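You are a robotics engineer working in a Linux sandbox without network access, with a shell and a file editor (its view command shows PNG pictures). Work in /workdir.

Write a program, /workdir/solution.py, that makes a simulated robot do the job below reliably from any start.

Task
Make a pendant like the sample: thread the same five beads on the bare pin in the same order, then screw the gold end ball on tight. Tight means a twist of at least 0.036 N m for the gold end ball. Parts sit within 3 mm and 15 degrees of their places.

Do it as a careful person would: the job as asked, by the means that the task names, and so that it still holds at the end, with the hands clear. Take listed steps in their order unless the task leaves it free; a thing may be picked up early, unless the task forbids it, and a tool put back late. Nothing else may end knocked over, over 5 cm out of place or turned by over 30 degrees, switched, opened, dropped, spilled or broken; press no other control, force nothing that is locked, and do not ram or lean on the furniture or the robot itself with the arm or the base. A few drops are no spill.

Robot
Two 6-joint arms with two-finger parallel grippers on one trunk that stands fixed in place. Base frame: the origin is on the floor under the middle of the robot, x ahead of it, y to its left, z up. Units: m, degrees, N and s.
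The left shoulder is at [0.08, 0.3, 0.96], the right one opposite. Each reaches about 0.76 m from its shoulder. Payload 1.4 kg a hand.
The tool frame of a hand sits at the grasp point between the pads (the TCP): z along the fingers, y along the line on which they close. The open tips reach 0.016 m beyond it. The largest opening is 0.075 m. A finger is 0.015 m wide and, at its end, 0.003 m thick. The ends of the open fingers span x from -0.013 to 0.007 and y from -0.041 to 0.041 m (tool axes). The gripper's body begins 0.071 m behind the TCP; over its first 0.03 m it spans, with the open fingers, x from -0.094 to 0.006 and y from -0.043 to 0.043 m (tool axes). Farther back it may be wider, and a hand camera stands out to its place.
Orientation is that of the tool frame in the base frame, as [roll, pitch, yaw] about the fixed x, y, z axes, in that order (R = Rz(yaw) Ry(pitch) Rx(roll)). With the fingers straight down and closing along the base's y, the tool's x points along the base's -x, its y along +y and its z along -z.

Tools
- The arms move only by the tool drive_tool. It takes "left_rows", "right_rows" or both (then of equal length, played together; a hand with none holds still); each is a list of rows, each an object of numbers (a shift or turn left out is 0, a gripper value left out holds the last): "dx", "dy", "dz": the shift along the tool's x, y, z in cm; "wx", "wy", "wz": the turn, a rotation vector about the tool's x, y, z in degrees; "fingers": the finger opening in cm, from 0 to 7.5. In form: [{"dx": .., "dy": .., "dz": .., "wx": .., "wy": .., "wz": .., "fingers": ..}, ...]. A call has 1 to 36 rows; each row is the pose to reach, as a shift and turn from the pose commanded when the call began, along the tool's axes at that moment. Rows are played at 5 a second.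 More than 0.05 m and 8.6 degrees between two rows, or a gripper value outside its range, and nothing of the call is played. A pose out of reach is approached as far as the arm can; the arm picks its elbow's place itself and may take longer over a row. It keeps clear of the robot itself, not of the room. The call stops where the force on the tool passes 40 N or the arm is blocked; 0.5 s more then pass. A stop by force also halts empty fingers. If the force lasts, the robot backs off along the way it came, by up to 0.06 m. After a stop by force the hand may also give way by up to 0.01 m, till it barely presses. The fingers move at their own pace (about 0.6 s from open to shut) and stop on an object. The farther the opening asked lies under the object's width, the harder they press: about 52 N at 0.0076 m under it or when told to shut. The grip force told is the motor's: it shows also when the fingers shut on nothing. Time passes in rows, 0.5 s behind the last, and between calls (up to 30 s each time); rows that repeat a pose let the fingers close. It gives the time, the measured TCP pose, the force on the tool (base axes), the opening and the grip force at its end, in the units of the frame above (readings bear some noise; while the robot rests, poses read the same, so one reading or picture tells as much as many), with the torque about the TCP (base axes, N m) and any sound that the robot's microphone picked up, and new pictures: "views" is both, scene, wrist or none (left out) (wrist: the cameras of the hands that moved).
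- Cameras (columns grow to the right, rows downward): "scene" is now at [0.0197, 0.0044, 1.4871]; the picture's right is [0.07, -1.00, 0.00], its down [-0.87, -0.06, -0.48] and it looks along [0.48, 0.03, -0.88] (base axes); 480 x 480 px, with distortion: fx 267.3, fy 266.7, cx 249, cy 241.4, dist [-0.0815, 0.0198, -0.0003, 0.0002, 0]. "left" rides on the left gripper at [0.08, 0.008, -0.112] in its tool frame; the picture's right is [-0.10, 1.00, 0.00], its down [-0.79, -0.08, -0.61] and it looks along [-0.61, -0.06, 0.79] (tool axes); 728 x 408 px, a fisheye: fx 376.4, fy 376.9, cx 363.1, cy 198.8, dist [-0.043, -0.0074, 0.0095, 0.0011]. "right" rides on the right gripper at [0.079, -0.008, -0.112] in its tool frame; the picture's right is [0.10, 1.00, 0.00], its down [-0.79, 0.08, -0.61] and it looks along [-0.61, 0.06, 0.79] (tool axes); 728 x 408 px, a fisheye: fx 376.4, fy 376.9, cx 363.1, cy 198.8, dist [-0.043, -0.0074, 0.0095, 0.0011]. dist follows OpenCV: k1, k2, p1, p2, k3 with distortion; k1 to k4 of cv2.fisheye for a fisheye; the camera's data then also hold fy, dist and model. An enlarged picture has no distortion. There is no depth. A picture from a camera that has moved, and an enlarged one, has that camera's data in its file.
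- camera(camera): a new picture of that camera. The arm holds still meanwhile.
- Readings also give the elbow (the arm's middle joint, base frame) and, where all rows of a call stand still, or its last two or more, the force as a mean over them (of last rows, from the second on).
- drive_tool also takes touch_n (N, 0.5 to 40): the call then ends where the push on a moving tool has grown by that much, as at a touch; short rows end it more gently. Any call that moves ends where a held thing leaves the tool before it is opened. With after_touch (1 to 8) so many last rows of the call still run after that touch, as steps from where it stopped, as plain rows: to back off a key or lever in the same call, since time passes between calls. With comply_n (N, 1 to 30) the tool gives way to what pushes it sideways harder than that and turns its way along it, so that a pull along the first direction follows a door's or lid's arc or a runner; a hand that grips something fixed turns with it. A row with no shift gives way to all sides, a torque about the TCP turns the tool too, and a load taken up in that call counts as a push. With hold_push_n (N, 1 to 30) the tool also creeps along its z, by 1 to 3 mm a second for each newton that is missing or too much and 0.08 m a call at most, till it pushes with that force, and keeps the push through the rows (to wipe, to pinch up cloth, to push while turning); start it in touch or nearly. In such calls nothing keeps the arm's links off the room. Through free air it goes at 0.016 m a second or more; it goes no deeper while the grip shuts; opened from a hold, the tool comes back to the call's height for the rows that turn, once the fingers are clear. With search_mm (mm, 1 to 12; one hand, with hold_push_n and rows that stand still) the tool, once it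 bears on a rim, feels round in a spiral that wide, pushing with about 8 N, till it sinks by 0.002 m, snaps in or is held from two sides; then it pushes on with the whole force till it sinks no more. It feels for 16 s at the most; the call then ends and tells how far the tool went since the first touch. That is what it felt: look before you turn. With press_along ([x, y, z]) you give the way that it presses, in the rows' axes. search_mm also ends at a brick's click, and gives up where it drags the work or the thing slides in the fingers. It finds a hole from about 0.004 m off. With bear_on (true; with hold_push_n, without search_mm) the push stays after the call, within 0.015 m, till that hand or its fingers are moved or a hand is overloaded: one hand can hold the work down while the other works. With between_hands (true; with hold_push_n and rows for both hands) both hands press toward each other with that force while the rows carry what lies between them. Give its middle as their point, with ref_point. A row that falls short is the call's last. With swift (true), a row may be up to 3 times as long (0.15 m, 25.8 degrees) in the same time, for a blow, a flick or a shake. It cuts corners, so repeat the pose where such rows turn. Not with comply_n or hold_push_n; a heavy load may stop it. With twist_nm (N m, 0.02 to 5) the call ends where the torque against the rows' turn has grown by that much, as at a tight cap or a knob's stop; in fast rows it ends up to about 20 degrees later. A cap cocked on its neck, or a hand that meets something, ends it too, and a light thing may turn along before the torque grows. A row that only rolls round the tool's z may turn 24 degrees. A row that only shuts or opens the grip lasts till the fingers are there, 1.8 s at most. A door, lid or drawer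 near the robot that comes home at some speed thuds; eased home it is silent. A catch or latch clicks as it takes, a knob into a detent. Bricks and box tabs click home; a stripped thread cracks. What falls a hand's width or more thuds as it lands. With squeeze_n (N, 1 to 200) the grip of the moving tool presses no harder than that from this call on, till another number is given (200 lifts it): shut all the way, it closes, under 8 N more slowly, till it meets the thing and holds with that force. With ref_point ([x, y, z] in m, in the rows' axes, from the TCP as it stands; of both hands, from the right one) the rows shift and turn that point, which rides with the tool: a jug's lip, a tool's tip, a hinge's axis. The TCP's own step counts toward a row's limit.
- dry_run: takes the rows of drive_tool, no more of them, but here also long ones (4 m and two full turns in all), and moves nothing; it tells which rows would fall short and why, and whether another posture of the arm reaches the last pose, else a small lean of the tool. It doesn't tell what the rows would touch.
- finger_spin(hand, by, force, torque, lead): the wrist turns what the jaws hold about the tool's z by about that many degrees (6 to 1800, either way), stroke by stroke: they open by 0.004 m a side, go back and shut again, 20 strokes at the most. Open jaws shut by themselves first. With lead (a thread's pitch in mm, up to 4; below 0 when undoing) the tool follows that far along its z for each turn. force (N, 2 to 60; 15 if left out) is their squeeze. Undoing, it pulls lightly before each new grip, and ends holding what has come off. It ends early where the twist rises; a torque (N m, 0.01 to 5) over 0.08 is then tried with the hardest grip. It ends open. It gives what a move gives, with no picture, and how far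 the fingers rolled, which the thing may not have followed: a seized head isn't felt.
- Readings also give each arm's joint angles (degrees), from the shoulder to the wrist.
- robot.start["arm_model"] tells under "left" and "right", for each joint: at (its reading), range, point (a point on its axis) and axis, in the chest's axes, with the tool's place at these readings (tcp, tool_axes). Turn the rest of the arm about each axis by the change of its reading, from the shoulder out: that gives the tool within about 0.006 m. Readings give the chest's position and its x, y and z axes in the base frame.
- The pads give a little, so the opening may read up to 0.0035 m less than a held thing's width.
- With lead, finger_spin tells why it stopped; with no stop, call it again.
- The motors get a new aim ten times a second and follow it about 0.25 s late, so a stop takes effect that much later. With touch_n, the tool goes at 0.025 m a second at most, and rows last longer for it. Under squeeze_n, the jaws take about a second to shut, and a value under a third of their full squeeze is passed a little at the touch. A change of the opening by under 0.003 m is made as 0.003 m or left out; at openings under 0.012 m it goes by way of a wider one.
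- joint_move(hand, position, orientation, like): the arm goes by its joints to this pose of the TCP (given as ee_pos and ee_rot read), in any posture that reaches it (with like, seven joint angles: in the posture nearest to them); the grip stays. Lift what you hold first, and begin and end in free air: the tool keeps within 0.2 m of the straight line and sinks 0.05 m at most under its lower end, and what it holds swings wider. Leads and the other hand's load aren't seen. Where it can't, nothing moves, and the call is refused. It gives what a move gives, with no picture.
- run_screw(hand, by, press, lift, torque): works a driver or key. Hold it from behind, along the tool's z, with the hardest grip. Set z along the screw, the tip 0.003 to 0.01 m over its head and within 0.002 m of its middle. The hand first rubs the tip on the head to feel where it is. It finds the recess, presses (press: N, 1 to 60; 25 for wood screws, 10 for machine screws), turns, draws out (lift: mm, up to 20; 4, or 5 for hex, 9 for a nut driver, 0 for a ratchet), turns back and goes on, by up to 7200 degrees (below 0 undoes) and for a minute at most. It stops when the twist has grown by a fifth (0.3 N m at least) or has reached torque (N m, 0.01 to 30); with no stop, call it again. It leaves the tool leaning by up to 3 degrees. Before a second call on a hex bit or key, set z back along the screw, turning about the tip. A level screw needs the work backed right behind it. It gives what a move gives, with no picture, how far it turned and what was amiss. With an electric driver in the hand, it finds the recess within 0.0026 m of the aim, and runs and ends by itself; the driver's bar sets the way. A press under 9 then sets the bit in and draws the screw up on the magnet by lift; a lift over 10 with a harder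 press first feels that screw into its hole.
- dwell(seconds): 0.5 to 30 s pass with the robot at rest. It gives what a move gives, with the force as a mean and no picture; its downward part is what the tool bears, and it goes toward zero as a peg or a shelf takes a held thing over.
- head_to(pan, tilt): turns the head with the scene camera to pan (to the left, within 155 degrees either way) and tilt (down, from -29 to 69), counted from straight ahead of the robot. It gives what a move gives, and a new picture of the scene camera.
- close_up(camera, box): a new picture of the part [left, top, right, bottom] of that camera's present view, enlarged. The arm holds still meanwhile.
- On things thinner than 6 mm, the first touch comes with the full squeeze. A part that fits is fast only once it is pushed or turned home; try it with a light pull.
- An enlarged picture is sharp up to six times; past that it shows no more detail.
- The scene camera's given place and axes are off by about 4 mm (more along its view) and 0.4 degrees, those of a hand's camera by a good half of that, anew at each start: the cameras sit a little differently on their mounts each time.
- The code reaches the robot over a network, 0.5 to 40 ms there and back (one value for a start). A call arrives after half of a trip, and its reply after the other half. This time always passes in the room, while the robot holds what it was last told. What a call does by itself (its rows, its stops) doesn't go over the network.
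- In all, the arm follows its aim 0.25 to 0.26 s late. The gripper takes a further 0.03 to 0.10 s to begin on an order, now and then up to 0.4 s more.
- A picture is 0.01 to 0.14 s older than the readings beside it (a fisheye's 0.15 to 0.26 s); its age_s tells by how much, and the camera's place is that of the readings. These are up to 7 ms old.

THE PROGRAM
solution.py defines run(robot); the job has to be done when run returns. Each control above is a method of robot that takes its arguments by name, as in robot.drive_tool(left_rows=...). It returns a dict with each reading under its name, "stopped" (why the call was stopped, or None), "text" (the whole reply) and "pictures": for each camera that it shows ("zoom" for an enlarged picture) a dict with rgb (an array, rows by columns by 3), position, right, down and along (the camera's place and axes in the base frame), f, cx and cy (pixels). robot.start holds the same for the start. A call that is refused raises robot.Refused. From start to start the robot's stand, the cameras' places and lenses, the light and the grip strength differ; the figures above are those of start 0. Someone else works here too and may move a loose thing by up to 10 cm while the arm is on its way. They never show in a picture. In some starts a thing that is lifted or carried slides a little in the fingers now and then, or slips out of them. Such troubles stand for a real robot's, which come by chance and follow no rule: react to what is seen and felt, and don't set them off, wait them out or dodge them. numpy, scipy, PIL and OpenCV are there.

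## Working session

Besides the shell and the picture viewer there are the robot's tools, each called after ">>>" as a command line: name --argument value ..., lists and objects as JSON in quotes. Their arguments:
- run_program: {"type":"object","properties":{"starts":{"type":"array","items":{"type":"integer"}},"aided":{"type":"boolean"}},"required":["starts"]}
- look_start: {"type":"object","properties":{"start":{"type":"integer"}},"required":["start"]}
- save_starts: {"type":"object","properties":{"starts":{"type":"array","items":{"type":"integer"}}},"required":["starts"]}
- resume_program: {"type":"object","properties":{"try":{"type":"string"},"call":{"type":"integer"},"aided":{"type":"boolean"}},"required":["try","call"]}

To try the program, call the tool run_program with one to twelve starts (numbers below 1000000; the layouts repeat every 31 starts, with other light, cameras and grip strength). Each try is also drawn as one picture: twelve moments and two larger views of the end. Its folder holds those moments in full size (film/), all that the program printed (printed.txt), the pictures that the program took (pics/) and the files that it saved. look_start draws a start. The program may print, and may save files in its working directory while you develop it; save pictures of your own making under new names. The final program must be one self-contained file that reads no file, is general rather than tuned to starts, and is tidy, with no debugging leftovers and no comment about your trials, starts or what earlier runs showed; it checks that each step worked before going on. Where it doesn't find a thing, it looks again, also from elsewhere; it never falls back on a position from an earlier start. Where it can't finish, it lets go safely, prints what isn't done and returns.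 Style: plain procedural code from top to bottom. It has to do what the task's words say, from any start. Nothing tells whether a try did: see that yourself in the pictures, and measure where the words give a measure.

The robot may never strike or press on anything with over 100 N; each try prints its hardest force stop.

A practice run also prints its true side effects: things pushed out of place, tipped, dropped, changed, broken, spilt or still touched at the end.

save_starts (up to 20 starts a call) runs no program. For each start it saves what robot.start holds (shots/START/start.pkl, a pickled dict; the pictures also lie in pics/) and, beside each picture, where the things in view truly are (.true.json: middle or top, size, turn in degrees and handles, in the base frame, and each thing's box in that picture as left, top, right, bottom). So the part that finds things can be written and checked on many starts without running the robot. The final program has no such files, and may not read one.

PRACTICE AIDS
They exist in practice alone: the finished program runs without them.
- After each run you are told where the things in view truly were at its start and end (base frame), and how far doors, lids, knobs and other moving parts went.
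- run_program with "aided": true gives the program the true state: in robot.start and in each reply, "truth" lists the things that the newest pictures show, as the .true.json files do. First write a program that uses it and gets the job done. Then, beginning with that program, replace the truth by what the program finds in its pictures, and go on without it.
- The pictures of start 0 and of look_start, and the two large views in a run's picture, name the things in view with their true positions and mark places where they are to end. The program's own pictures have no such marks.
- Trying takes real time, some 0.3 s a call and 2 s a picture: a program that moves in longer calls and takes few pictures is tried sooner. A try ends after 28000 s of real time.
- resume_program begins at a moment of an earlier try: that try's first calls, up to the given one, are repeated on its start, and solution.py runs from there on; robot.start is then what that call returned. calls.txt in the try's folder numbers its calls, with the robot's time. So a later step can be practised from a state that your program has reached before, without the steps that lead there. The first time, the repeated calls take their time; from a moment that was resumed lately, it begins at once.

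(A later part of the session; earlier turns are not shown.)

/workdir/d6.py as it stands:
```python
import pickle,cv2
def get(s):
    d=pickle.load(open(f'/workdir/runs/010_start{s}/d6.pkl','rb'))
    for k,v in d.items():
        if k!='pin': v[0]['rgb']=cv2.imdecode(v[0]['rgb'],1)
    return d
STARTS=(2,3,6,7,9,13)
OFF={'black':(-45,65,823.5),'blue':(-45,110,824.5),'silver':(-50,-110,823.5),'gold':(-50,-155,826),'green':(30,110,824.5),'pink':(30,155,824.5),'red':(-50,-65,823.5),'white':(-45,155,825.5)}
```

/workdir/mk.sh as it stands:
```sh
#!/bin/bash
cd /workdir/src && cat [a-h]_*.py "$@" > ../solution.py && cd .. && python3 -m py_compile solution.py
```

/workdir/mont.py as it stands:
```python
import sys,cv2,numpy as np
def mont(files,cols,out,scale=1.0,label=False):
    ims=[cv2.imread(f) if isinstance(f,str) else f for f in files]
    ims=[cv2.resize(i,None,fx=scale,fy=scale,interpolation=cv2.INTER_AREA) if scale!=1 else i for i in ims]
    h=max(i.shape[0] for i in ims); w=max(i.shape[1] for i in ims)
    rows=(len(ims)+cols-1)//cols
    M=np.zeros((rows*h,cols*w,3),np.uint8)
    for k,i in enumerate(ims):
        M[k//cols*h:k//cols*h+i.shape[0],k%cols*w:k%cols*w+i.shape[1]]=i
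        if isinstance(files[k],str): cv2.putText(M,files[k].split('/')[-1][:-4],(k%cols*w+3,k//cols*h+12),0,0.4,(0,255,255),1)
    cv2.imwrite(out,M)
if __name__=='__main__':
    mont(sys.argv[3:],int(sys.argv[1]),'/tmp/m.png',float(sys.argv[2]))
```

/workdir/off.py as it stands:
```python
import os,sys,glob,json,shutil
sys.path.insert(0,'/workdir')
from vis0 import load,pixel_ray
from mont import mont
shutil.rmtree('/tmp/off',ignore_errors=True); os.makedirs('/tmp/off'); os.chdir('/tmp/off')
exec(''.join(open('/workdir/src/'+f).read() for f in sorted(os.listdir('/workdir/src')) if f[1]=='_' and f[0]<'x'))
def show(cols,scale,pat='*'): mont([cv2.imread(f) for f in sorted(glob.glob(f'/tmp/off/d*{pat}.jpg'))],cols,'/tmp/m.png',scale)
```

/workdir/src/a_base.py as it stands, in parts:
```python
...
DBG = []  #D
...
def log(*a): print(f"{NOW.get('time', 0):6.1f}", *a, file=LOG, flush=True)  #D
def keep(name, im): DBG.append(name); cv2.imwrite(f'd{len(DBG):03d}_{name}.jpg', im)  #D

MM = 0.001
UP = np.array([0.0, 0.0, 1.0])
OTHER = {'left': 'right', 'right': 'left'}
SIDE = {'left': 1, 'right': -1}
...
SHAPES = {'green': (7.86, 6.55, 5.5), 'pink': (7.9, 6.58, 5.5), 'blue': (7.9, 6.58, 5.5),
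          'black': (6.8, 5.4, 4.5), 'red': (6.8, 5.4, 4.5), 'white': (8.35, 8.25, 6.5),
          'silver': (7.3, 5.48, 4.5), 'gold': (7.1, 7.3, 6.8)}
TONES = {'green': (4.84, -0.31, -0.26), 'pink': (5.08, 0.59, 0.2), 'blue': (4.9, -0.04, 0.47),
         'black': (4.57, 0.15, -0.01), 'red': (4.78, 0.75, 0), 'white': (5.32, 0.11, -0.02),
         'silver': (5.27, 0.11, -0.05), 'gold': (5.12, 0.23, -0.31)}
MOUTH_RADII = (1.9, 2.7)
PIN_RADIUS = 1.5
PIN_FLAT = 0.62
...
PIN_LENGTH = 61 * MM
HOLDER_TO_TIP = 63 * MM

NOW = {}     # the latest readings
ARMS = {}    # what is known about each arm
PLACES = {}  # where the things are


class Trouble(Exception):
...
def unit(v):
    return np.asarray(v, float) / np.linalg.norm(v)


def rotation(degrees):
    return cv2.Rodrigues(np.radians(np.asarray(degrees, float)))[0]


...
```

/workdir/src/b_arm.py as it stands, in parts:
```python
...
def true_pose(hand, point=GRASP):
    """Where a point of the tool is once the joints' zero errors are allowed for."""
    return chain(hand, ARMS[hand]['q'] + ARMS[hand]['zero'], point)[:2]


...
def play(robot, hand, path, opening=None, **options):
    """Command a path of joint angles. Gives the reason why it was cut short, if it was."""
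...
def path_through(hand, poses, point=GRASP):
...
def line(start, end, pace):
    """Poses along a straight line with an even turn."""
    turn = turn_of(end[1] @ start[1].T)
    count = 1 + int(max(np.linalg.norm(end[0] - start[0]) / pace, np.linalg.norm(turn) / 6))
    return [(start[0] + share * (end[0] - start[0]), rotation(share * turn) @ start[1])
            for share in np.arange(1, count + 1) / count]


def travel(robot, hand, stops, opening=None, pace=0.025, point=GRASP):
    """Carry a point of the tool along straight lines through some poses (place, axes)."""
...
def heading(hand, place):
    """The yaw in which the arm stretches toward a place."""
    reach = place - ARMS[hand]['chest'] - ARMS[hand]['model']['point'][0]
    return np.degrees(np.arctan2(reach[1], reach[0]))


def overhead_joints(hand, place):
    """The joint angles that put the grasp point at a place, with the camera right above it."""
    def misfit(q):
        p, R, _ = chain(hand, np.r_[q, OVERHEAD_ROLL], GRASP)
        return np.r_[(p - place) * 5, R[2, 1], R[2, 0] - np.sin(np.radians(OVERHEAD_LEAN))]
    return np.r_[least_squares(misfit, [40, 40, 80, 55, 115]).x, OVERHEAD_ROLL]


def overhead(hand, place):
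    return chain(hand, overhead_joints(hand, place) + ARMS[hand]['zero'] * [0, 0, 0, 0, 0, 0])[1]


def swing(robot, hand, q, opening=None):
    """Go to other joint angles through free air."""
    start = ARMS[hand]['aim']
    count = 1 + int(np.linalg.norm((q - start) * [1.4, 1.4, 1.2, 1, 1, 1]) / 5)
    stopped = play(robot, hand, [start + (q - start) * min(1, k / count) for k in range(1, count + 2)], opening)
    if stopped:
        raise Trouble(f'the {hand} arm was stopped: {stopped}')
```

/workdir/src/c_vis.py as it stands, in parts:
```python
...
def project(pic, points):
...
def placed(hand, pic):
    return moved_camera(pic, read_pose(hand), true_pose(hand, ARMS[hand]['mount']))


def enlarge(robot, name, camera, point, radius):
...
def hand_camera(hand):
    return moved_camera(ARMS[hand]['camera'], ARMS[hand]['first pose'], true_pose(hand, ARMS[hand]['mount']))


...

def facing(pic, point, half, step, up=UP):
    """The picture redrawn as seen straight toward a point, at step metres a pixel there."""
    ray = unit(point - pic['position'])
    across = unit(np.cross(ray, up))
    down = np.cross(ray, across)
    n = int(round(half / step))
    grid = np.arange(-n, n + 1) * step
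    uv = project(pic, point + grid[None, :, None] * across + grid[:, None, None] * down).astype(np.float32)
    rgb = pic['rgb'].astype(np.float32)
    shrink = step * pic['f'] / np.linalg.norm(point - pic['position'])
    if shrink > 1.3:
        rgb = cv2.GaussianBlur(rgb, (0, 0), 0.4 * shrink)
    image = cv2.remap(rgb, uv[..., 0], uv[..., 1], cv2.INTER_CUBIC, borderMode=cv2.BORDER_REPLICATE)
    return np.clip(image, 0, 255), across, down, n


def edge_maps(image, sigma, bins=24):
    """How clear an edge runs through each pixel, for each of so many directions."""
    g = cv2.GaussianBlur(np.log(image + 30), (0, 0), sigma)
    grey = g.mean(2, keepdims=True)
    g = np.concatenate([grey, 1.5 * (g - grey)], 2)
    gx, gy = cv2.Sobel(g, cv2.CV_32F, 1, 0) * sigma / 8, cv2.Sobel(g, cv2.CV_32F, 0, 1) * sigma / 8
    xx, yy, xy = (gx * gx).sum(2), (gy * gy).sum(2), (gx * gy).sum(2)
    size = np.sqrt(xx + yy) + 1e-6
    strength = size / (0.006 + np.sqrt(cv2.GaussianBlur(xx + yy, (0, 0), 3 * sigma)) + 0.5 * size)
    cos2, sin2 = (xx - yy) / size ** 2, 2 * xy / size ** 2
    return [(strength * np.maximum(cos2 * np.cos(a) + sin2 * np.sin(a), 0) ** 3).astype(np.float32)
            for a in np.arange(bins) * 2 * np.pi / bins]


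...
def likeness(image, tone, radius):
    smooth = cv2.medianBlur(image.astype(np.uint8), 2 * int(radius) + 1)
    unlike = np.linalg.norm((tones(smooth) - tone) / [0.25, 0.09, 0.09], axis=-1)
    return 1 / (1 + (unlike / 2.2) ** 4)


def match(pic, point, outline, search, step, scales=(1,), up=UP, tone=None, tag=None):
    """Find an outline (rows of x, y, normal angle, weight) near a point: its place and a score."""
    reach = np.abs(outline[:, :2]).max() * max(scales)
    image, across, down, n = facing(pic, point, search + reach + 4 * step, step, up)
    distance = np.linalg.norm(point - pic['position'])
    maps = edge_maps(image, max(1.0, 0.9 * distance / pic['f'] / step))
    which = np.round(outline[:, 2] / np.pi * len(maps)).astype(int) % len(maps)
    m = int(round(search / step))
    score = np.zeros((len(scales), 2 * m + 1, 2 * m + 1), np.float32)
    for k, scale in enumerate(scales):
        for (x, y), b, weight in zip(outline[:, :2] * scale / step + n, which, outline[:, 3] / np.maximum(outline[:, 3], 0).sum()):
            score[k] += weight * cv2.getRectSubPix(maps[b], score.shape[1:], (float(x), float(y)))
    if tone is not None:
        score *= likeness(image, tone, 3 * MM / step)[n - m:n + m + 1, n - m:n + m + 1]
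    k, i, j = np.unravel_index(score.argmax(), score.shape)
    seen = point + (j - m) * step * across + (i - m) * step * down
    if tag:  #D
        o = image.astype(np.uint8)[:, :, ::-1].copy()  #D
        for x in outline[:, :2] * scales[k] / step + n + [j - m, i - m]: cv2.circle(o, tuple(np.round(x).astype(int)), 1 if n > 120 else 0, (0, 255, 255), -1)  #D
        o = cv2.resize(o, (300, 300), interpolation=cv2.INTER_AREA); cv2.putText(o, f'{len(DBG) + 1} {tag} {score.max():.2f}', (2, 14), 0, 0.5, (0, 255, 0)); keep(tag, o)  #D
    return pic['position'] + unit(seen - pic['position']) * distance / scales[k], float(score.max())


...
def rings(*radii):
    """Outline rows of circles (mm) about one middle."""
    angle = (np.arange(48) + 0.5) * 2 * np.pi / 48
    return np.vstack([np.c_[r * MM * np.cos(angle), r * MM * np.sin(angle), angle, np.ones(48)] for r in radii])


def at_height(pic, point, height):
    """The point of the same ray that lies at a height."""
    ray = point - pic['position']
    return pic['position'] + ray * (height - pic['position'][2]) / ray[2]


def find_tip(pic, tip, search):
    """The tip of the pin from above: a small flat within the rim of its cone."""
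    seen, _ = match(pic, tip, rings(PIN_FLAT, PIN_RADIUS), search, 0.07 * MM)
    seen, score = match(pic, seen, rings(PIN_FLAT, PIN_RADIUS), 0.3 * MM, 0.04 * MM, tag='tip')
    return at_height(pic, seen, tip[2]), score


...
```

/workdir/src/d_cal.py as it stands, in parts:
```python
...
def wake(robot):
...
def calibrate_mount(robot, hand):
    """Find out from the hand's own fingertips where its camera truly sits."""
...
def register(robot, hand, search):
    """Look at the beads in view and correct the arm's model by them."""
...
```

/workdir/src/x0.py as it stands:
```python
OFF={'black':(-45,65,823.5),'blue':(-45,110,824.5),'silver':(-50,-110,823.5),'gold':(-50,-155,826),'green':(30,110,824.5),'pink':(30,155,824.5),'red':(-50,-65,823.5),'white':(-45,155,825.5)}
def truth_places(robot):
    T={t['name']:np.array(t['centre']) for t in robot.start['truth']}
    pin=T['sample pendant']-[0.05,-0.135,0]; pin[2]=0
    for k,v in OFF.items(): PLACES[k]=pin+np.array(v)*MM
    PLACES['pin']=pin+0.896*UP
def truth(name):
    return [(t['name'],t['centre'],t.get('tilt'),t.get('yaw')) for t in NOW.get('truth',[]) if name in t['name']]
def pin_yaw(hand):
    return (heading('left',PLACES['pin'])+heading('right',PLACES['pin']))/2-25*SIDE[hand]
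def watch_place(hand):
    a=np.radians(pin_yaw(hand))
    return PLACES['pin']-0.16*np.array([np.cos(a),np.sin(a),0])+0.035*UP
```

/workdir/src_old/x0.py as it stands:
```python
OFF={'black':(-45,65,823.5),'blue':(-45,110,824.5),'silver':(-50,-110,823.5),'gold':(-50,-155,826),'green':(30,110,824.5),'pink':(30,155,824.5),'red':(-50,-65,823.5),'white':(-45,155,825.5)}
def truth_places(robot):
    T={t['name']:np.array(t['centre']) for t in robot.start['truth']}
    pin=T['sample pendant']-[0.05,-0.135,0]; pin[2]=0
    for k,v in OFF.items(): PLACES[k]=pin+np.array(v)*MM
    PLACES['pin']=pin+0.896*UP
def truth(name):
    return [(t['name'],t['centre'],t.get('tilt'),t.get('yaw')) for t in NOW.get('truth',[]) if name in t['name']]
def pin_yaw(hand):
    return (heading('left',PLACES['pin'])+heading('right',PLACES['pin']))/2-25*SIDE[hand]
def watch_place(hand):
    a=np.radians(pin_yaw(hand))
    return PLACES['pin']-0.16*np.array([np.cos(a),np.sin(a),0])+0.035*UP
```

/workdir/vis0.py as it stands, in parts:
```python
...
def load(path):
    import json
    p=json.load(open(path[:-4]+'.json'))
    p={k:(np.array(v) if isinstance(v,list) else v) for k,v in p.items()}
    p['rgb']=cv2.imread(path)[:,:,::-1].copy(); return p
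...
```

View /tmp/m.png

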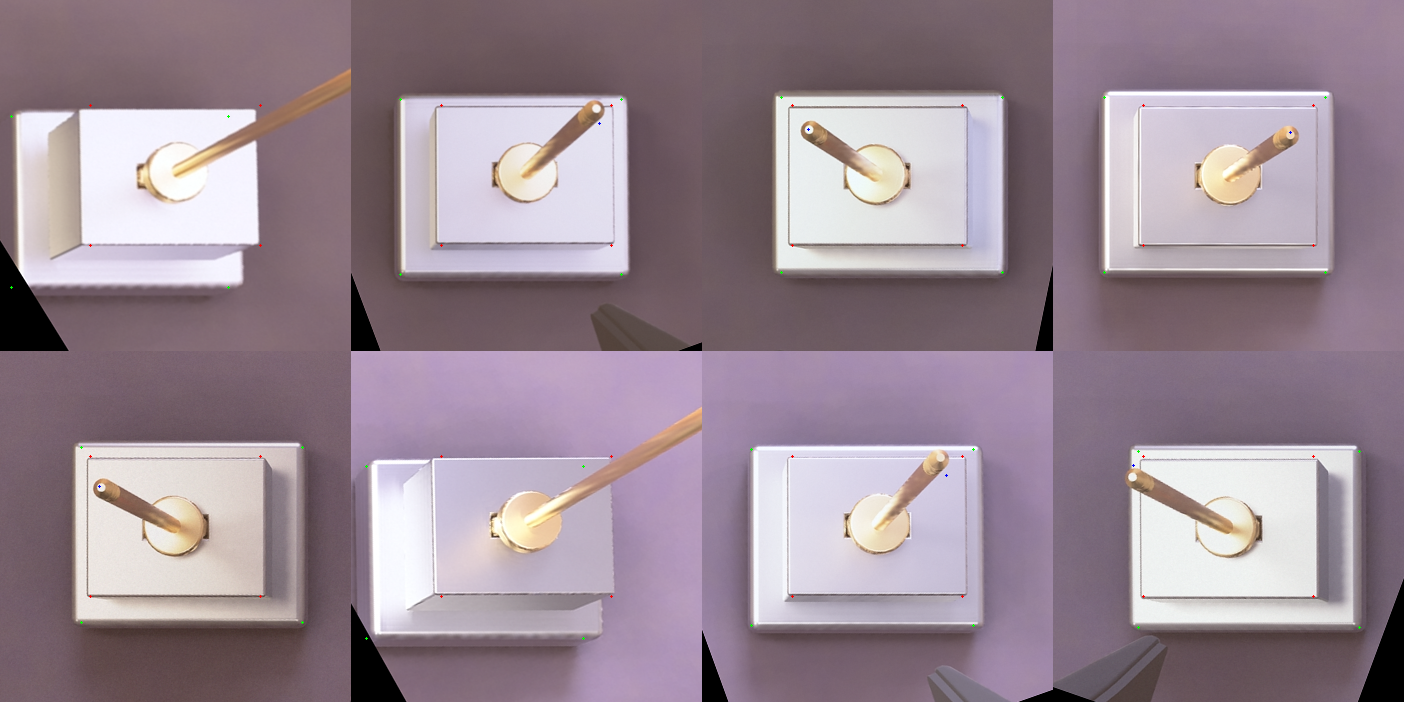

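```bash
cd /workdir
cat > src/x12.py <<'E'
def run(robot):
    wake(robot); truth_places(robot)
    hand='left' if PLACES['pin'][1]>-0.06 else 'right'
    for h in OTHER:
        p,R=true_pose(h)
        travel(robot,h,[(p+0.09*UP,R)],opening=0.034)
        if h==hand: calibrate_mount(robot,h)
        swing(robot,h,overhead_joints(h,np.array([0.33,0.36*SIDE[h],0.97])))
    P=PLACES['pin']+[-0.03,0.03,0.04]
    swing(robot,hand,overhead_joints(hand,P),0.05)
    register(robot,hand,0.03)
    tip=PLACES['pin']; P=tip+0.024*UP; R=overhead(hand,P)
    travel(robot,hand,[(P,R)])
    arm=ARMS[hand]; rec=[]; rng=np.random.default_rng(1)
    H=np.array([0.37,0.9,0.5,0.4,0.3,0.25]); alt=np.array([1,1,-1,1,1,1])
    for mode in 'ABCDE':
        for k in range(18):
            T=P+rng.uniform(-1,1,3)*[2,2,3]*np.array(MM)
            q=path_through(hand,[(T,R)])[0]
            if mode=='A': rows=[q,q]
            if mode=='B':
                d=q-arm['aim']; s=np.clip(d/[0.05,0.1,0.15,0.15,0.15,0.2],-1,1)
                rows=[q+s*H]*3+[q]*2
            if mode=='C': rows=[q+a*H*alt for a in (1,1,-1,-1,0.7,0.7,-0.7,-0.7,0,0)]
            if mode=='D': rows=[q+a*H*alt for a in (1.4,-1.4,1.3,-1.2,1.1,-1,0.9,-0.8,0.6,-0.4,0,0)]
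            if mode=='E': rows=[q+a*H*[1,0,0,0,1,0]+b*H*[0,1,0,0,0,0]+c*H*[0,0,1,1,0,1] for a,b,c in zip((1.2,1.2,-1.1,-1.1,0.9,0.9,-0.7,-0.7,0,0),(1,-1,1,-1,1,-1,0.8,-0.6,0,0),(0,1,1,-1,-1,0.8,0.8,-0.6,0,0))]
            play(robot,hand,rows)
            raw=enlarge(robot,hand,hand_camera(hand),tip-0.03*UP,0.035)
            pic=placed(hand,raw)
            seen,score=find_tip(pic,tip,10*MM)
            cam=np.array([pic[k] for k in('right','down','along')])
            rec.append((mode,T-tip,true_pose(hand)[0]-tip,cam@(seen-pic['position']),cam,pic['position']-true_pose(hand)[0],score,arm['aim']-arm['q']))
    pickle.dump((rec,ARMS,PLACES,hand),open('rec.pkl','wb'))
E
./mk.sh x0.py x12.py
cat > an28.py <<'E'
import sys
run=sys.argv[1]
exec(open('/workdir/off.py').read())
rec,A,PL,hand=pickle.load(open(f'/workdir/runs/{run}/rec.pkl','rb'))
ARMS.update(A); a=np.radians(heading(hand,PL['pin'])); Rr=np.array([[np.cos(a),np.sin(a),0],[-np.sin(a),np.cos(a),0],[0,0,1]])
cam=Rotation.from_matrix([r[4] for r in rec]).mean().as_matrix(); off=np.mean([r[4]@r[5] for r in rec],0)
for mode in sorted(set(r[0] for r in rec)):
    R=[r for r in rec if r[0]==mode][1:]
    cmd=np.array([Rr@r[1] for r in R])/MM; rd=np.array([Rr@r[2] for r in R])/MM
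    tr=np.array([Rr@(cam.T@(-r[3]-off)) for r in R])/MM
    e=tr-cmd; e[:,2]=(rd-cmd)[:,2]
    g=[np.polyfit(np.diff(cmd[:,i]),np.diff((tr if i<2 else rd)[:,i]),1)[0] for i in range(3)]
    print(mode,'mean',e.mean(0),'sd',e.std(0),'max',np.abs(e-e.mean(0)).max(0),'gain',np.array(g),'true-read sd',(tr-rd).std(0)[:2],'lag sd',np.std([r[7] for r in R],0))
E
```

```text
(no output)
```

>>> run_program --starts '[7]' --aided true

```text
start 7: the program ran to its end; ended at 228 s after 191 calls; force stops 0; side effects: none; picture: runs/028_start7/film.png
truly, at the start (base frame, m): green glass bead middle [0.555, 0.11, 0.824], turned -90.0 degrees; fluted silver bead middle [0.475, -0.11, 0.823], turned -90.0 degrees; white pearl bead middle [0.48, 0.155, 0.825], turned -90.0 degrees; pink glass bead middle [0.555, 0.155, 0.824], turned -90.0 degrees; black glass bead middle [0.48, 0.065, 0.823], turned -90.0 degrees; gold end ball middle [0.475, -0.155, 0.826], turned -90.0 degrees; blue glass bead middle [0.48, 0.11, 0.824], turned -90.0 degrees; sample pendant middle [0.575, -0.135, 0.861], turned -90.0 degrees; red glass bead middle [0.475, -0.065, 0.823], turned -90.0 degrees; packing drawer middle [0.603, 0.25, 0.699], slid to 0.0 (shut 0.0, open 0.28); bare pendant pin middle [0.525, 0.0, 0.857], turned -90.0 degrees; bead board middle [0.525, 0.0, 0.816], turned -90.0 degrees; terminal enter key middle [0.701, -0.174, 0.827], slid to -0.0 (shut 0.0, open 0.002); terminal zero key middle [0.701, -0.15, 0.827], slid to -0.0 (shut 0.0, open 0.002); terminal clear key middle [0.701, -0.126, 0.827], slid to -0.0 (shut 0.0, open 0.002); terminal eight key middle [0.722, -0.15, 0.827], slid to -0.0 (shut 0.0, open 0.002)
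truly, at the end (base frame, m): fluted silver bead middle [0.475, -0.11, 0.823], turned -90.0 degrees; white pearl bead middle [0.48, 0.155, 0.825], turned -90.0 degrees; black glass bead middle [0.48, 0.065, 0.823], turned -90.0 degrees; gold end ball middle [0.475, -0.155, 0.826], turned -90.0 degrees; bare pendant pin middle [0.525, 0.0, 0.857], turned -90.0 degrees; bead board middle [0.525, 0.0, 0.816], turned -90.0 degrees; red glass bead middle [0.475, -0.065, 0.823], turned -90.0 degrees; blue glass bead middle [0.48, 0.11, 0.824], turned -90.0 degrees; sample pendant middle [0.575, -0.135, 0.861], turned -90.0 degrees; terminal clear key middle [0.701, -0.126, 0.827], slid to -0.0 (shut 0.0, open 0.002); pink gift card middle [0.73, -0.035, 0.8], turned -2.0 degrees; terminal zero key middle [0.701, -0.15, 0.827], slid to -0.0 (shut 0.0, open 0.002); terminal seven key middle [0.722, -0.126, 0.827], slid to -0.0 (shut 0.0, open 0.002); terminal enter key middle [0.701, -0.174, 0.827], slid to -0.0 (shut 0.0, open 0.002); guarantee card middle [0.75, 0.048, 0.8], turned -90.0 degrees; terminal eight key middle [0.722, -0.15, 0.827], slid to -0.0 (shut 0.0, open 0.002)
truly, parts that move: packing drawer slides from 0 (shut) to 280 (open) mm: 0 at the start, 0 to 0 on the way, 0 at the end; terminal enter key slides from 0 (shut) to 2 (open) mm: -0 at the start, -0 to -0 on the way, -0 at the end; terminal zero key slides from 0 (shut) to 2 (open) mm: -0 at the start, -0 to -0 on the way, -0 at the end; terminal clear key slides from 0 (shut) to 2 (open) mm: -0 at the start, -0 to -0 on the way, -0 at the end; terminal eight key slides from 0 (shut) to 2 (open) mm: -0 at the start, -0 to -0 on the way, -0 at the end; terminal six key slides from 0 (shut) to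 2 (open) mm: -0 at the start, -0 to -0 on the way, -0 at the end; terminal seven key slides from 0 (shut) to 2 (open) mm: -0 at the start, -0 to -0 on the way, -0 at the end
```

```bash
cd /workdir; python3 an28.py 028_start7
```

```text
A mean [-1.93 -7.74 -0.06] sd [0.74 0.91 3.14] max [1.52 1.95 5.49] gain [1.02 0.02 0.78] true-read sd [0.24 0.55] lag sd [0.05 0.49 0.54 0.33 0.04 0.11]
B mean [-2.32 -7.35 -1.07] sd [0.73 0.54 2.52] max [1.86 1.29 5.49] gain [1.04 0.83 0.03] true-read sd [0.15 0.41] lag sd [0.06 0.25 0.66 0.44 0.1  0.09]
C mean [-2.22 -7.17 -2.58] sd [0.89 0.66 2.03] max [1.67 1.16 3.37] gain [0.95 0.65 1.8 ] true-read sd [0.22 0.51] lag sd [0.04 0.2  0.49 0.36 0.08 0.14]
D mean [-2.13 -6.95 -0.15] sd [0.68 0.56 1.9 ] max [1.43 0.94 4.07] gain [1.28 1.14 1.04] true-read sd [0.2  0.48] lag sd [0.03 0.21 0.56 0.37 0.06 0.09]
E mean [-2.09 -7.73 -1.99] sd [0.61 0.5  1.91] max [1.21 1.01 4.19] gain [0.85 0.87 0.7 ] true-read sd [0.28 0.48] lag sd [0.06 0.24 0.41 0.27 0.06 0.1 ]
```

```bash
cd /workdir
cd runs/027_start3; ls d*; python3 ../../mont.py 5 0.39 $(ls pics/*zoom.png | sed -n 3,5p) ; cp /tmp/m.png /tmp/a.png;  python3 ../../mont.py 6 0.7 $(ls d*.jpg | sed -n 5,10p); python3 -c "
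import cv2,numpy as np
a=cv2.imread('/tmp/a.png');b=cv2.imread('/tmp/m.png')
w=max(a.shape[1],b.shape[1]); f=lambda i:np.pad(i,((0,0),(0,w-i.shape[1]),(0,0)))
cv2.imwrite('/tmp/m.png',np.vstack([f(a),f(b)]))"
```

```text
d001_tip.jpg
d002_tip.jpg
d003_tip.jpg
d004_tip.jpg
d005_red.jpg
d006_silver.jpg
d007_gold.jpg
d008_red.jpg
d009_silver.jpg
d010_gold.jpg
dbg.txt
```

View /tmp/m.png

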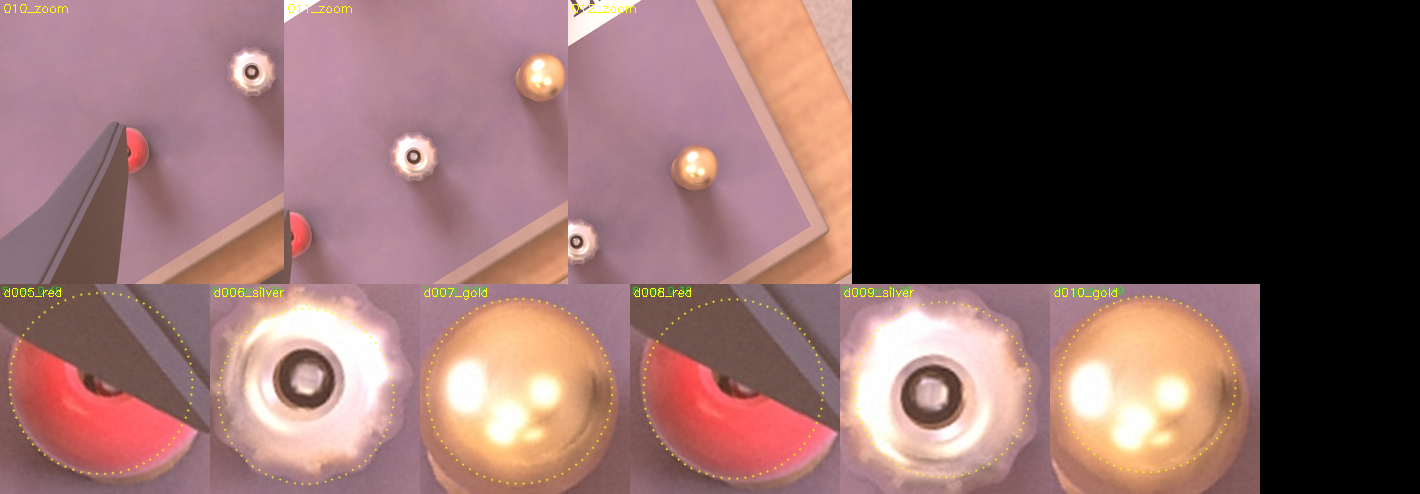

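```bash
cd /workdir; cp -r src src_v2; python3 - <<'E'
exec(open('/workdir/t27.py').read())
res=pickle.load(open('/tmp/pp27.pkl','rb'))
rows=[]
for s,h,pp,PL,n,e in res:
    if h=='right' and s!=3 and len(pp)==4:
        pic=pp['silver']; P=PL['silver']
        top,_=match(pic,P+4.1*MM*UP,rings(1.9,2.7),3*MM,0.05*MM); c=at_height(pic,top,P[2]+4.1*MM)-4.1*MM*UP
        for name,c in(('silver',c),('gold',PL['gold'])):
            pic=pp[name]
            if name=='gold':
                best=[(match(pic,c,rings(r),3*MM,0.05*MM)[::-1],r) for r in (6.4,6.6,6.8,6.9,7.0,7.1,7.2)]
                print(s,[(r,round(b[0],2),((at_height(pic,b[1],c[2])-c)[:2]/MM).round(1).tolist()) for b,r in best]); c=best[4][0][1]
            im,_,_,n=facing(pic,c,9*MM,0.04*MM)
            th=np.arange(1000)*2*np.pi/1000; r=np.arange(5,8.5,0.025)[:,None]/0.04
            rows.append(cv2.remap(im,(n+r*np.cos(th)).astype(np.float32),(n+r*np.sin(th)).astype(np.float32),cv2.INTER_LINEAR)[:,:,::-1].astype(np.uint8).copy())
            for rr in (6.5,7,7.5): cv2.line(rows[-1],(0,int((rr-5)/0.025)),(25,int((rr-5)/0.025)),(0,255,0))
cv2.imwrite('/tmp/m.png',np.vstack(rows))
E
```

```text
1 [(6.4, 0.53, [-0.5, -1.1]), (6.6, 0.48, [-0.4, 0.5]), (6.8, 0.54, [-0.5, -0.1]), (6.9, 0.63, [-0.5, -0.2]), (7.0, 0.69, [-0.5, -0.3]), (7.1, 0.69, [-0.5, -0.1]), (7.2, 0.6, [-0.5, -0.1])]
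6 [(6.4, 0.46, [-0.1, -0.8]), (6.6, 0.41, [-0.4, -0.4]), (6.8, 0.47, [0.0, 0.5]), (6.9, 0.57, [0.0, 0.1]), (7.0, 0.64, [0.1, 0.3]), (7.1, 0.64, [0.1, 0.2]), (7.2, 0.51, [0.2, 0.1])]
7 [(6.4, 0.54, [-0.3, -0.4]), (6.6, 0.47, [-0.8, 0.0]), (6.8, 0.55, [-0.6, 0.5]), (6.9, 0.67, [-0.6, 0.4]), (7.0, 0.71, [-0.6, 0.4]), (7.1, 0.6, [-0.5, 0.4]), (7.2, 0.47, [-0.8, 0.6])]
```

View /tmp/m.png

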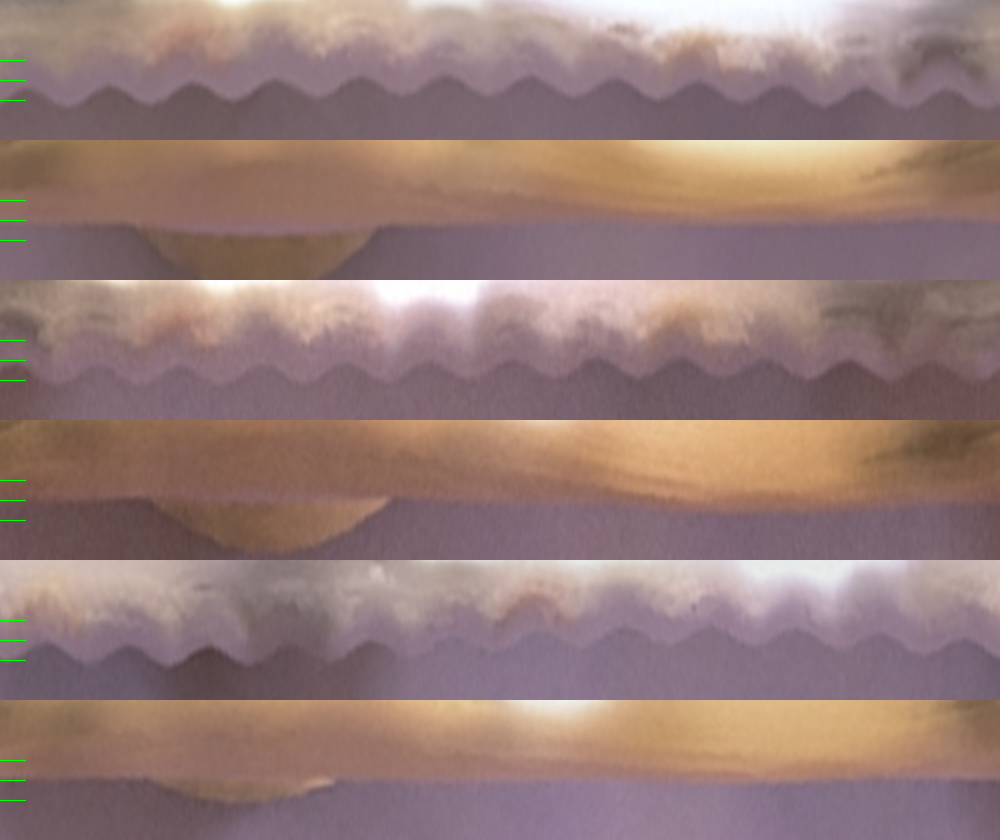

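```bash
cd /workdir; python3 - <<'E'
import re
s=open('src/c_vis.py').read()
head=s[:s.index('def facing(')]
edge=s[s.index('def edge_maps('):s.index('def match(')]
new=head+'''def view_axes(pic, point, up=UP):
    ray = unit(point - pic['position'])
    across = unit(np.cross(ray, up))
    return across, np.cross(ray, across), ray


def facing(pic, point, half, step, up=UP):
    """The picture redrawn as seen straight toward a point, at step metres a pixel there."""
    across, down, _ = view_axes(pic, point, up)
    n = int(round(half / step))
    grid = np.arange(-n, n + 1) * step
    uv = project(pic, point + grid[None, :, None] * across + grid[:, None, None] * down).astype(np.float32)
    rgb = pic['rgb'].astype(np.float32)
    shrink = step * pic['f'] / np.linalg.norm(point - pic['position'])
    if shrink > 1.3:
        rgb = cv2.GaussianBlur(rgb, (0, 0), 0.4 * shrink)
    return np.clip(cv2.remap(rgb, uv[..., 0], uv[..., 1], cv2.INTER_CUBIC, borderMode=cv2.BORDER_REPLICATE), 0, 255)


def at_height(pic, point, height):
    """The points of the same rays that lie at a height."""
    ray = point - pic['position']
    return pic['position'] + ray * (height - pic['position'][2]) / ray[..., 2:]


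'''+edge+'''def match(pic, point, outlines, search, step, scales=(1,), up=UP, tone=None, allowed=None, tag=None):
    """Find one of some outlines (rows of x, y, normal angle, weight) near a point.

    Gives its place, as far away as its size tells, and a score from 0 to 1.
    """
    trials = [(outline, scale) for outline in outlines for scale in scales]
    reach = max(np.abs(outline[:, :2]).max() * scale for outline, scale in trials)
    image = facing(pic, point, search + reach + 4 * step, step, up)
    distance = np.linalg.norm(point - pic['position'])
    maps = edge_maps(image, max(1.0, 0.9 * distance / pic['f'] / step))
    n, m = len(image) // 2, int(round(search / step))
    score = np.zeros((len(trials), 2 * m + 1, 2 * m + 1), np.float32)
    for k, (outline, scale) in enumerate(trials):
        bins = np.round(outline[:, 2] / np.pi * len(maps)).astype(int) % len(maps)
        for (x, y), b, weight in zip(outline[:, :2] * scale / step + n, bins, outline[:, 3] / outline[:, 3].sum()):
            score[k] += weight * cv2.getRectSubPix(maps[b], score.shape[1:], (float(x), float(y)))
    across, down, _ = view_axes(pic, point, up)
    grid = np.arange(-m, m + 1) * step
    places = point + grid[None, :, None] * across + grid[:, None, None] * down
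    if tone is not None:
        score *= likeness(image, tone, 3 * MM / step)[n - m:n + m + 1, n - m:n + m + 1]
    if allowed is not None:
        score *= allowed(places)
    k, i, j = np.unravel_index(score.argmax(), score.shape)
    outline, scale = trials[k]
    if tag:  #D
        o = image.astype(np.uint8)[:, :, ::-1].copy()  #D
        for x in outline[:, :2] * scale / step + n + [j - m, i - m]: cv2.circle(o, tuple(np.round(x).astype(int)), 1 if n > 120 else 0, (0, 255, 255), -1)  #D
        o = cv2.resize(o, (300, 300), interpolation=cv2.INTER_AREA); cv2.putText(o, f'{len(DBG) + 1} {tag} {score.max():.2f}', (2, 14), 0, 0.5, (0, 255, 0)); keep(tag, o)  #D
    return pic['position'] + unit(places[i, j] - pic['position']) * distance / scale, float(score.max())


def spread(share, count):
    """Scales about 1."""
    return 1 + np.linspace(-share, share, count)


def polyline(corners, spacing=0.2):
    """Outline rows along some corners (mm)."""
    rows = []
    for a, b in zip(np.array(corners[:-1], float), np.array(corners[1:], float)):
        count = max(2, int(np.linalg.norm(b - a) / spacing))
        normal = np.arctan2(a[0] - b[0], b[1] - a[1])
        rows += [[*(a + (b - a) * (i + 0.5) / count) * MM, normal, 1] for i in range(count)]
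    return np.array(rows)


def rings(*radii):
    """Outline rows of circles (mm) about one middle."""
    angle = (np.arange(48) + 0.5) * 2 * np.pi / 48
    return np.vstack([np.c_[r * MM * np.cos(angle), r * MM * np.sin(angle), angle, np.ones(48)] for r in radii])


def flattened(pic, point, others):
    """Where other points appear (mm) in the view straight toward a point."""
    across, down, ray = view_axes(pic, point)
    d = np.asarray(others) - pic['position']
    return np.stack([d @ across, d @ down], -1) / (d @ ray)[..., None] * ((point - pic['position']) @ ray) / MM


def bead_outlines(name, pic, point):
    """The silhouettes that an upright bead can show; a fluted one has several."""
    radius, half_axis, half_height = SHAPES[name]
    t = np.linspace(-1, 1, 41) * np.arcsin(half_height / half_axis)
    r, z = radius * np.cos(t), half_axis * np.sin(t)
    angle = (np.arange(96) + 0.5) * 2 * np.pi / 96
    nx, ny = np.cos(angle), np.sin(angle)
    s = unit(point - pic['position']) @ UP
    c, flat = np.sqrt(1 - s * s), np.hypot(nx, ny * s)
    i = np.argmax(flat[:, None] * r + (ny * c)[:, None] * z, 1)
    rim = np.c_[r[i] * nx / flat, r[i] * ny * s * s / flat + z[i] * c] * MM
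    if name != 'silver' or c > 0.4:
        return [np.c_[rim, angle, np.ones(96)]]
    waves = [FLUTES * angle + phase for phase in np.arange(8) * np.pi / 4]
    return [np.c_[rim * (1 + FLUTE_DEPTH * np.cos(wave))[:, None], angle + FLUTES * FLUTE_DEPTH * np.sin(wave), np.ones(96)]
            for wave in waves]


def refine_bead(pic, name, point, search):
    """A bead's middle near a point, at that point's height, and the score."""
    seen, _ = match(pic, point, bead_outlines(name, pic, point), search, 0.13 * MM, spread(0.03, 5))
    seen, score = match(pic, seen, bead_outlines(name, pic, seen), 0.4 * MM, 0.05 * MM, spread(0.015, 7), tag=name)
    LAST['size'] = (seen[2] - point[2]) / MM  #D
    return at_height(pic, seen, point[2]), score


def find_bead(pic, name, point, search, allowed=None):
    """A bead's middle within some reach of a point, told from others by its tone, and the score."""
    seen, _ = match(pic, point, bead_outlines(name, pic, point), search, 0.4 * MM, spread(0.05, 3),
                    tone=TONES[name], allowed=allowed)
    seen, score = refine_bead(pic, name, at_height(pic, seen, point[2]), 2 * MM)
    return seen, score * min(1, 2 * likeness(facing(pic, seen, 4 * MM, 0.5 * MM), TONES[name], 8)[8, 8])


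def find_tip(pic, tip, search):
    """The tip of the pin from above: a small flat within the rim of its cone."""
    seen, _ = match(pic, tip, [rings(PIN_FLAT, PIN_FLAT, PIN_RADIUS)], search, 0.07 * MM)
    seen, score = match(pic, seen, [rings(PIN_FLAT, PIN_FLAT, PIN_RADIUS)], 0.3 * MM, 0.04 * MM, tag='tip')
    return at_height(pic, seen, tip[2]), score


def plate_outline(pic, top, plate, spacing):
    """The edges of one of a holder's plates (half length, half width, drop; mm)."""
    corners = np.array([(1, 1, -1), (1, -1, -1), (-1, -1, -1), (-1, 1, -1), (1, 1, -1)]) * plate * MM
    return polyline(flattened(pic, top, top + corners @ BOARD['axes'].T), spacing)


def find_holder(pic, top, search, allowed=None):
    """The middle of a holder's top, roughly."""
    outline = np.vstack([plate_outline(pic, top, plate, 1.5) for plate in (HOLDER_TOP, HOLDER_FOOT)])
    seen, score = match(pic, top, [outline], search, 0.5 * MM, spread(0.04, 5), allowed=allowed, tag='holder')
    return at_height(pic, seen, top[2]), score


def crossing(sightings):
    """The point nearest to several rays, each given by the camera's place and a point on it."""
    across = [np.eye(3) - np.outer(unit(b - a), unit(b - a)) for a, b in sightings]
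    return np.linalg.solve(sum(across), sum(m @ b for m, (_, b) in zip(across, sightings)))
'''
open('src/c_vis.py','w').write(new)
a=open('src/a_base.py').read()
a=re.sub(r"SHAPES = \{.*?\}\n","""SHAPES = {'green': (8.0, 6.6, 5.5), 'pink': (8.0, 6.6, 5.5), 'blue': (8.0, 6.6, 5.5),
          'red': (7.0, 5.4, 4.5), 'white': (8.47, 8.3, 6.5), 'gold': (7.05, 7.05, 6.5),
          'silver': (7.25, 5.5, 4.5), 'black': (7.0, 5.4, 4.5)}
""",a,flags=re.S,count=1)
a=a.replace("MOUTH_RADII","FLUTES, FLUTE_DEPTH = 12, 0.035\nMOUTH_RADII",1).replace("HOLDER_TO_TIP = 63 * MM","HOLDER_TO_TIP = 63 * MM\nHOLDER_TOP = (17.8, 13.8, 0)\nHOLDER_FOOT = (24.5, 19.5, 20)")
a=a.replace("PLACES = {}  # where the things are","PLACES = {}  # where the things are\nBOARD = {}   # the board's middle and axes\nLAST = {}  #D")
open('src/a_base.py','w').write(a)
E
python3 - <<'E'
exec(open('/workdir/off.py').read())
BOARD['axes']=rotation([0,0,90])
res=pickle.load(open('/tmp/pp27.pkl','rb'))
for s,h,pp,PL,n,e in res:
    if s==3: continue
    o=[]
    for name in pp:
        if name!='pin':
            p,sc=find_bead(pp[name],name,PL[name],0.012); o.append(f"{name[:3]} {sc:.2f} {np.linalg.norm(p-PL[name])/MM:.1f} {LAST['size']:.1f}")
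    print(s,h,' | '.join(o))
    if 'pin' in pp and n>=3:
        pic=pp['pin']; top=PL['pin']-HOLDER_TO_TIP*UP
        p,sc=find_holder(pic,top,0.012)
        q,sc2=match(pic,p,[plate_outline(pic,p,HOLDER_TOP,0.5)],1.5*MM,0.1*MM,spread(0.03,25),tag='top')
        print('     holder',(p-top)/MM,round(sc,2),(q-top)/MM,round(sc2,2))
E
```

```text
1 left bla 0.62 0.0 1.8 | blu 0.81 0.1 0.0 | whi 0.86 0.1 -0.0
     holder [0.39 1.52 0.  ] 0.53 [ 0.79 -0.73 -3.27] 0.79
1 left bla 0.79 0.0 2.5 | blu 0.80 0.0 1.2 | whi 0.88 0.1 -0.0
     holder [ 1.   -0.54  0.  ] 0.63 [ 0.66 -0.08 -2.62] 0.75
1 right sil 0.81 0.2 1.0 | gol 0.68 0.4 1.4 | red 0.66 0.2 1.0
1 right bla 0.67 0.3 -4.9 | sil 0.68 0.1 -0.0 | gol 0.71 0.1 -5.7 | gre 0.80 0.1 1.0 | pin 0.82 0.0 1.2 | red 0.77 0.1 1.2
     holder [0.28 0.42 0.  ] 0.67 [ 0.37  0.19 -1.88] 0.8
6 left bla 0.77 0.0 1.0 | blu 0.80 0.1 -0.0 | red 0.74 0.0 -5.1 | whi 0.87 0.0 0.9
6 left bla 0.74 0.1 1.2 | blu 0.81 0.1 -0.1 | sil 0.48 0.4 -3.8 | gol 0.67 0.7 5.0 | gre 0.80 0.0 0.9 | pin 0.83 0.1 1.3 | red 0.73 0.0 -6.4 | whi 0.88 0.1 -0.0
     holder [ 0.58 -0.83  0.  ] 0.63 [ 0.09 -0.13 -2.03] 0.79
6 right sil 0.67 0.2 -0.0 | gol 0.67 0.2 -0.1 | red 0.60 0.1 -4.1
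6 right bla 0.71 0.1 -5.1 | blu 0.78 0.1 -0.0 | sil 0.60 0.2 -0.0 | gol 0.70 0.3 -5.1 | gre 0.78 0.0 -2.5 | pin 0.79 0.1 -1.2 | red 0.74 0.1 -0.0
     holder [0.68 0.22 0.  ] 0.65 [ 0.11  0.22 -0.68] 0.79
7 left bla 0.69 0.1 -1.0 | blu 0.82 0.1 -0.0 | whi 0.88 0.1 -0.0
     holder [ 0.72 -0.3   0.  ] 0.52 [ 1.05 -1.18 -2.75] 0.76
7 left bla 0.77 0.2 2.4 | blu 0.82 0.1 -0.1 | whi 0.89 0.1 -0.0
     holder [ 0.61 -0.82  0.  ] 0.62 [ 0.48 -0.3  -2.61] 0.74
7 right sil 0.68 0.2 -2.9 | gol 0.72 0.7 -1.8 | red 0.04 3.3 1.2
7 right sil 0.66 0.2 -1.3 | gol 0.25 4.2 -1.2 | gre 0.78 0.0 -1.2 | pin 0.79 0.1 -1.3 | red 0.76 0.1 -0.0
     holder [0.56 0.87 0.  ] 0.66 [ 0.14  0.78 -3.96] 0.75
```

```bash
cd /workdir; sed -i 's/HOLDER_TOP = (17.8, 13.8, 0)/HOLDER_TOP = (17.65, 13.67, 0)/' src/a_base.py; python3 - <<'E'
from d6 import *
import numpy as np
from mont import mont
d=get(3)
for k,v in d.items():
    if k!='pin': print(k,v[0]['rgb'].shape,{a:(np.round(b,3).tolist() if not isinstance(b,str) else b) for a,b in v[0].items() if a in('f','model','dist')})
ims=[]
for s in STARTS:
    d=get(s); im=[v[0]['rgb'] for k,v in d.items() if k!='pin'][0]; ims.append(im[:,:,::-1])
    g=np.log(im+8.0); 
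    ims.append(np.dstack([np.clip((g[...,2]-g[...,1])*600+128,0,255)]*3).astype(np.uint8))
mont(ims,6,'/tmp/m.png',0.49)
E
```

```text
scene (480, 480, 3) {'f': 261.2, 'dist': [-0.082, 0.02, -0.0, 0.0, 0.0], 'model': 'radial'}
tileL (480, 480, 3) {'f': 1473.4}
tileR (480, 480, 3) {'f': 1478.2}
tipsleft (728, 728, 3) {'f': 2214.0}
left0 (408, 728, 3) {'f': 376.4, 'dist': [-0.043, -0.007, 0.01, 0.001], 'model': 'fisheye'}
left0z (728, 728, 3) {'f': 590.1}
left1 (408, 728, 3) {'f': 376.4, 'dist': [-0.043, -0.007, 0.01, 0.001], 'model': 'fisheye'}
left1z (728, 728, 3) {'f': 590.1}
tipsright (728, 728, 3) {'f': 2214.0}
right0 (408, 728, 3) {'f': 376.4, 'dist': [-0.043, -0.007, 0.01, 0.001], 'model': 'fisheye'}
right0z (728, 728, 3) {'f': 590.1}
sample (728, 728, 3) {'f': 1148.3}
right1 (408, 728, 3) {'f': 376.4, 'dist': [-0.043, -0.007, 0.01, 0.001], 'model': 'fisheye'}
right1z (728, 728, 3) {'f': 590.1}
```

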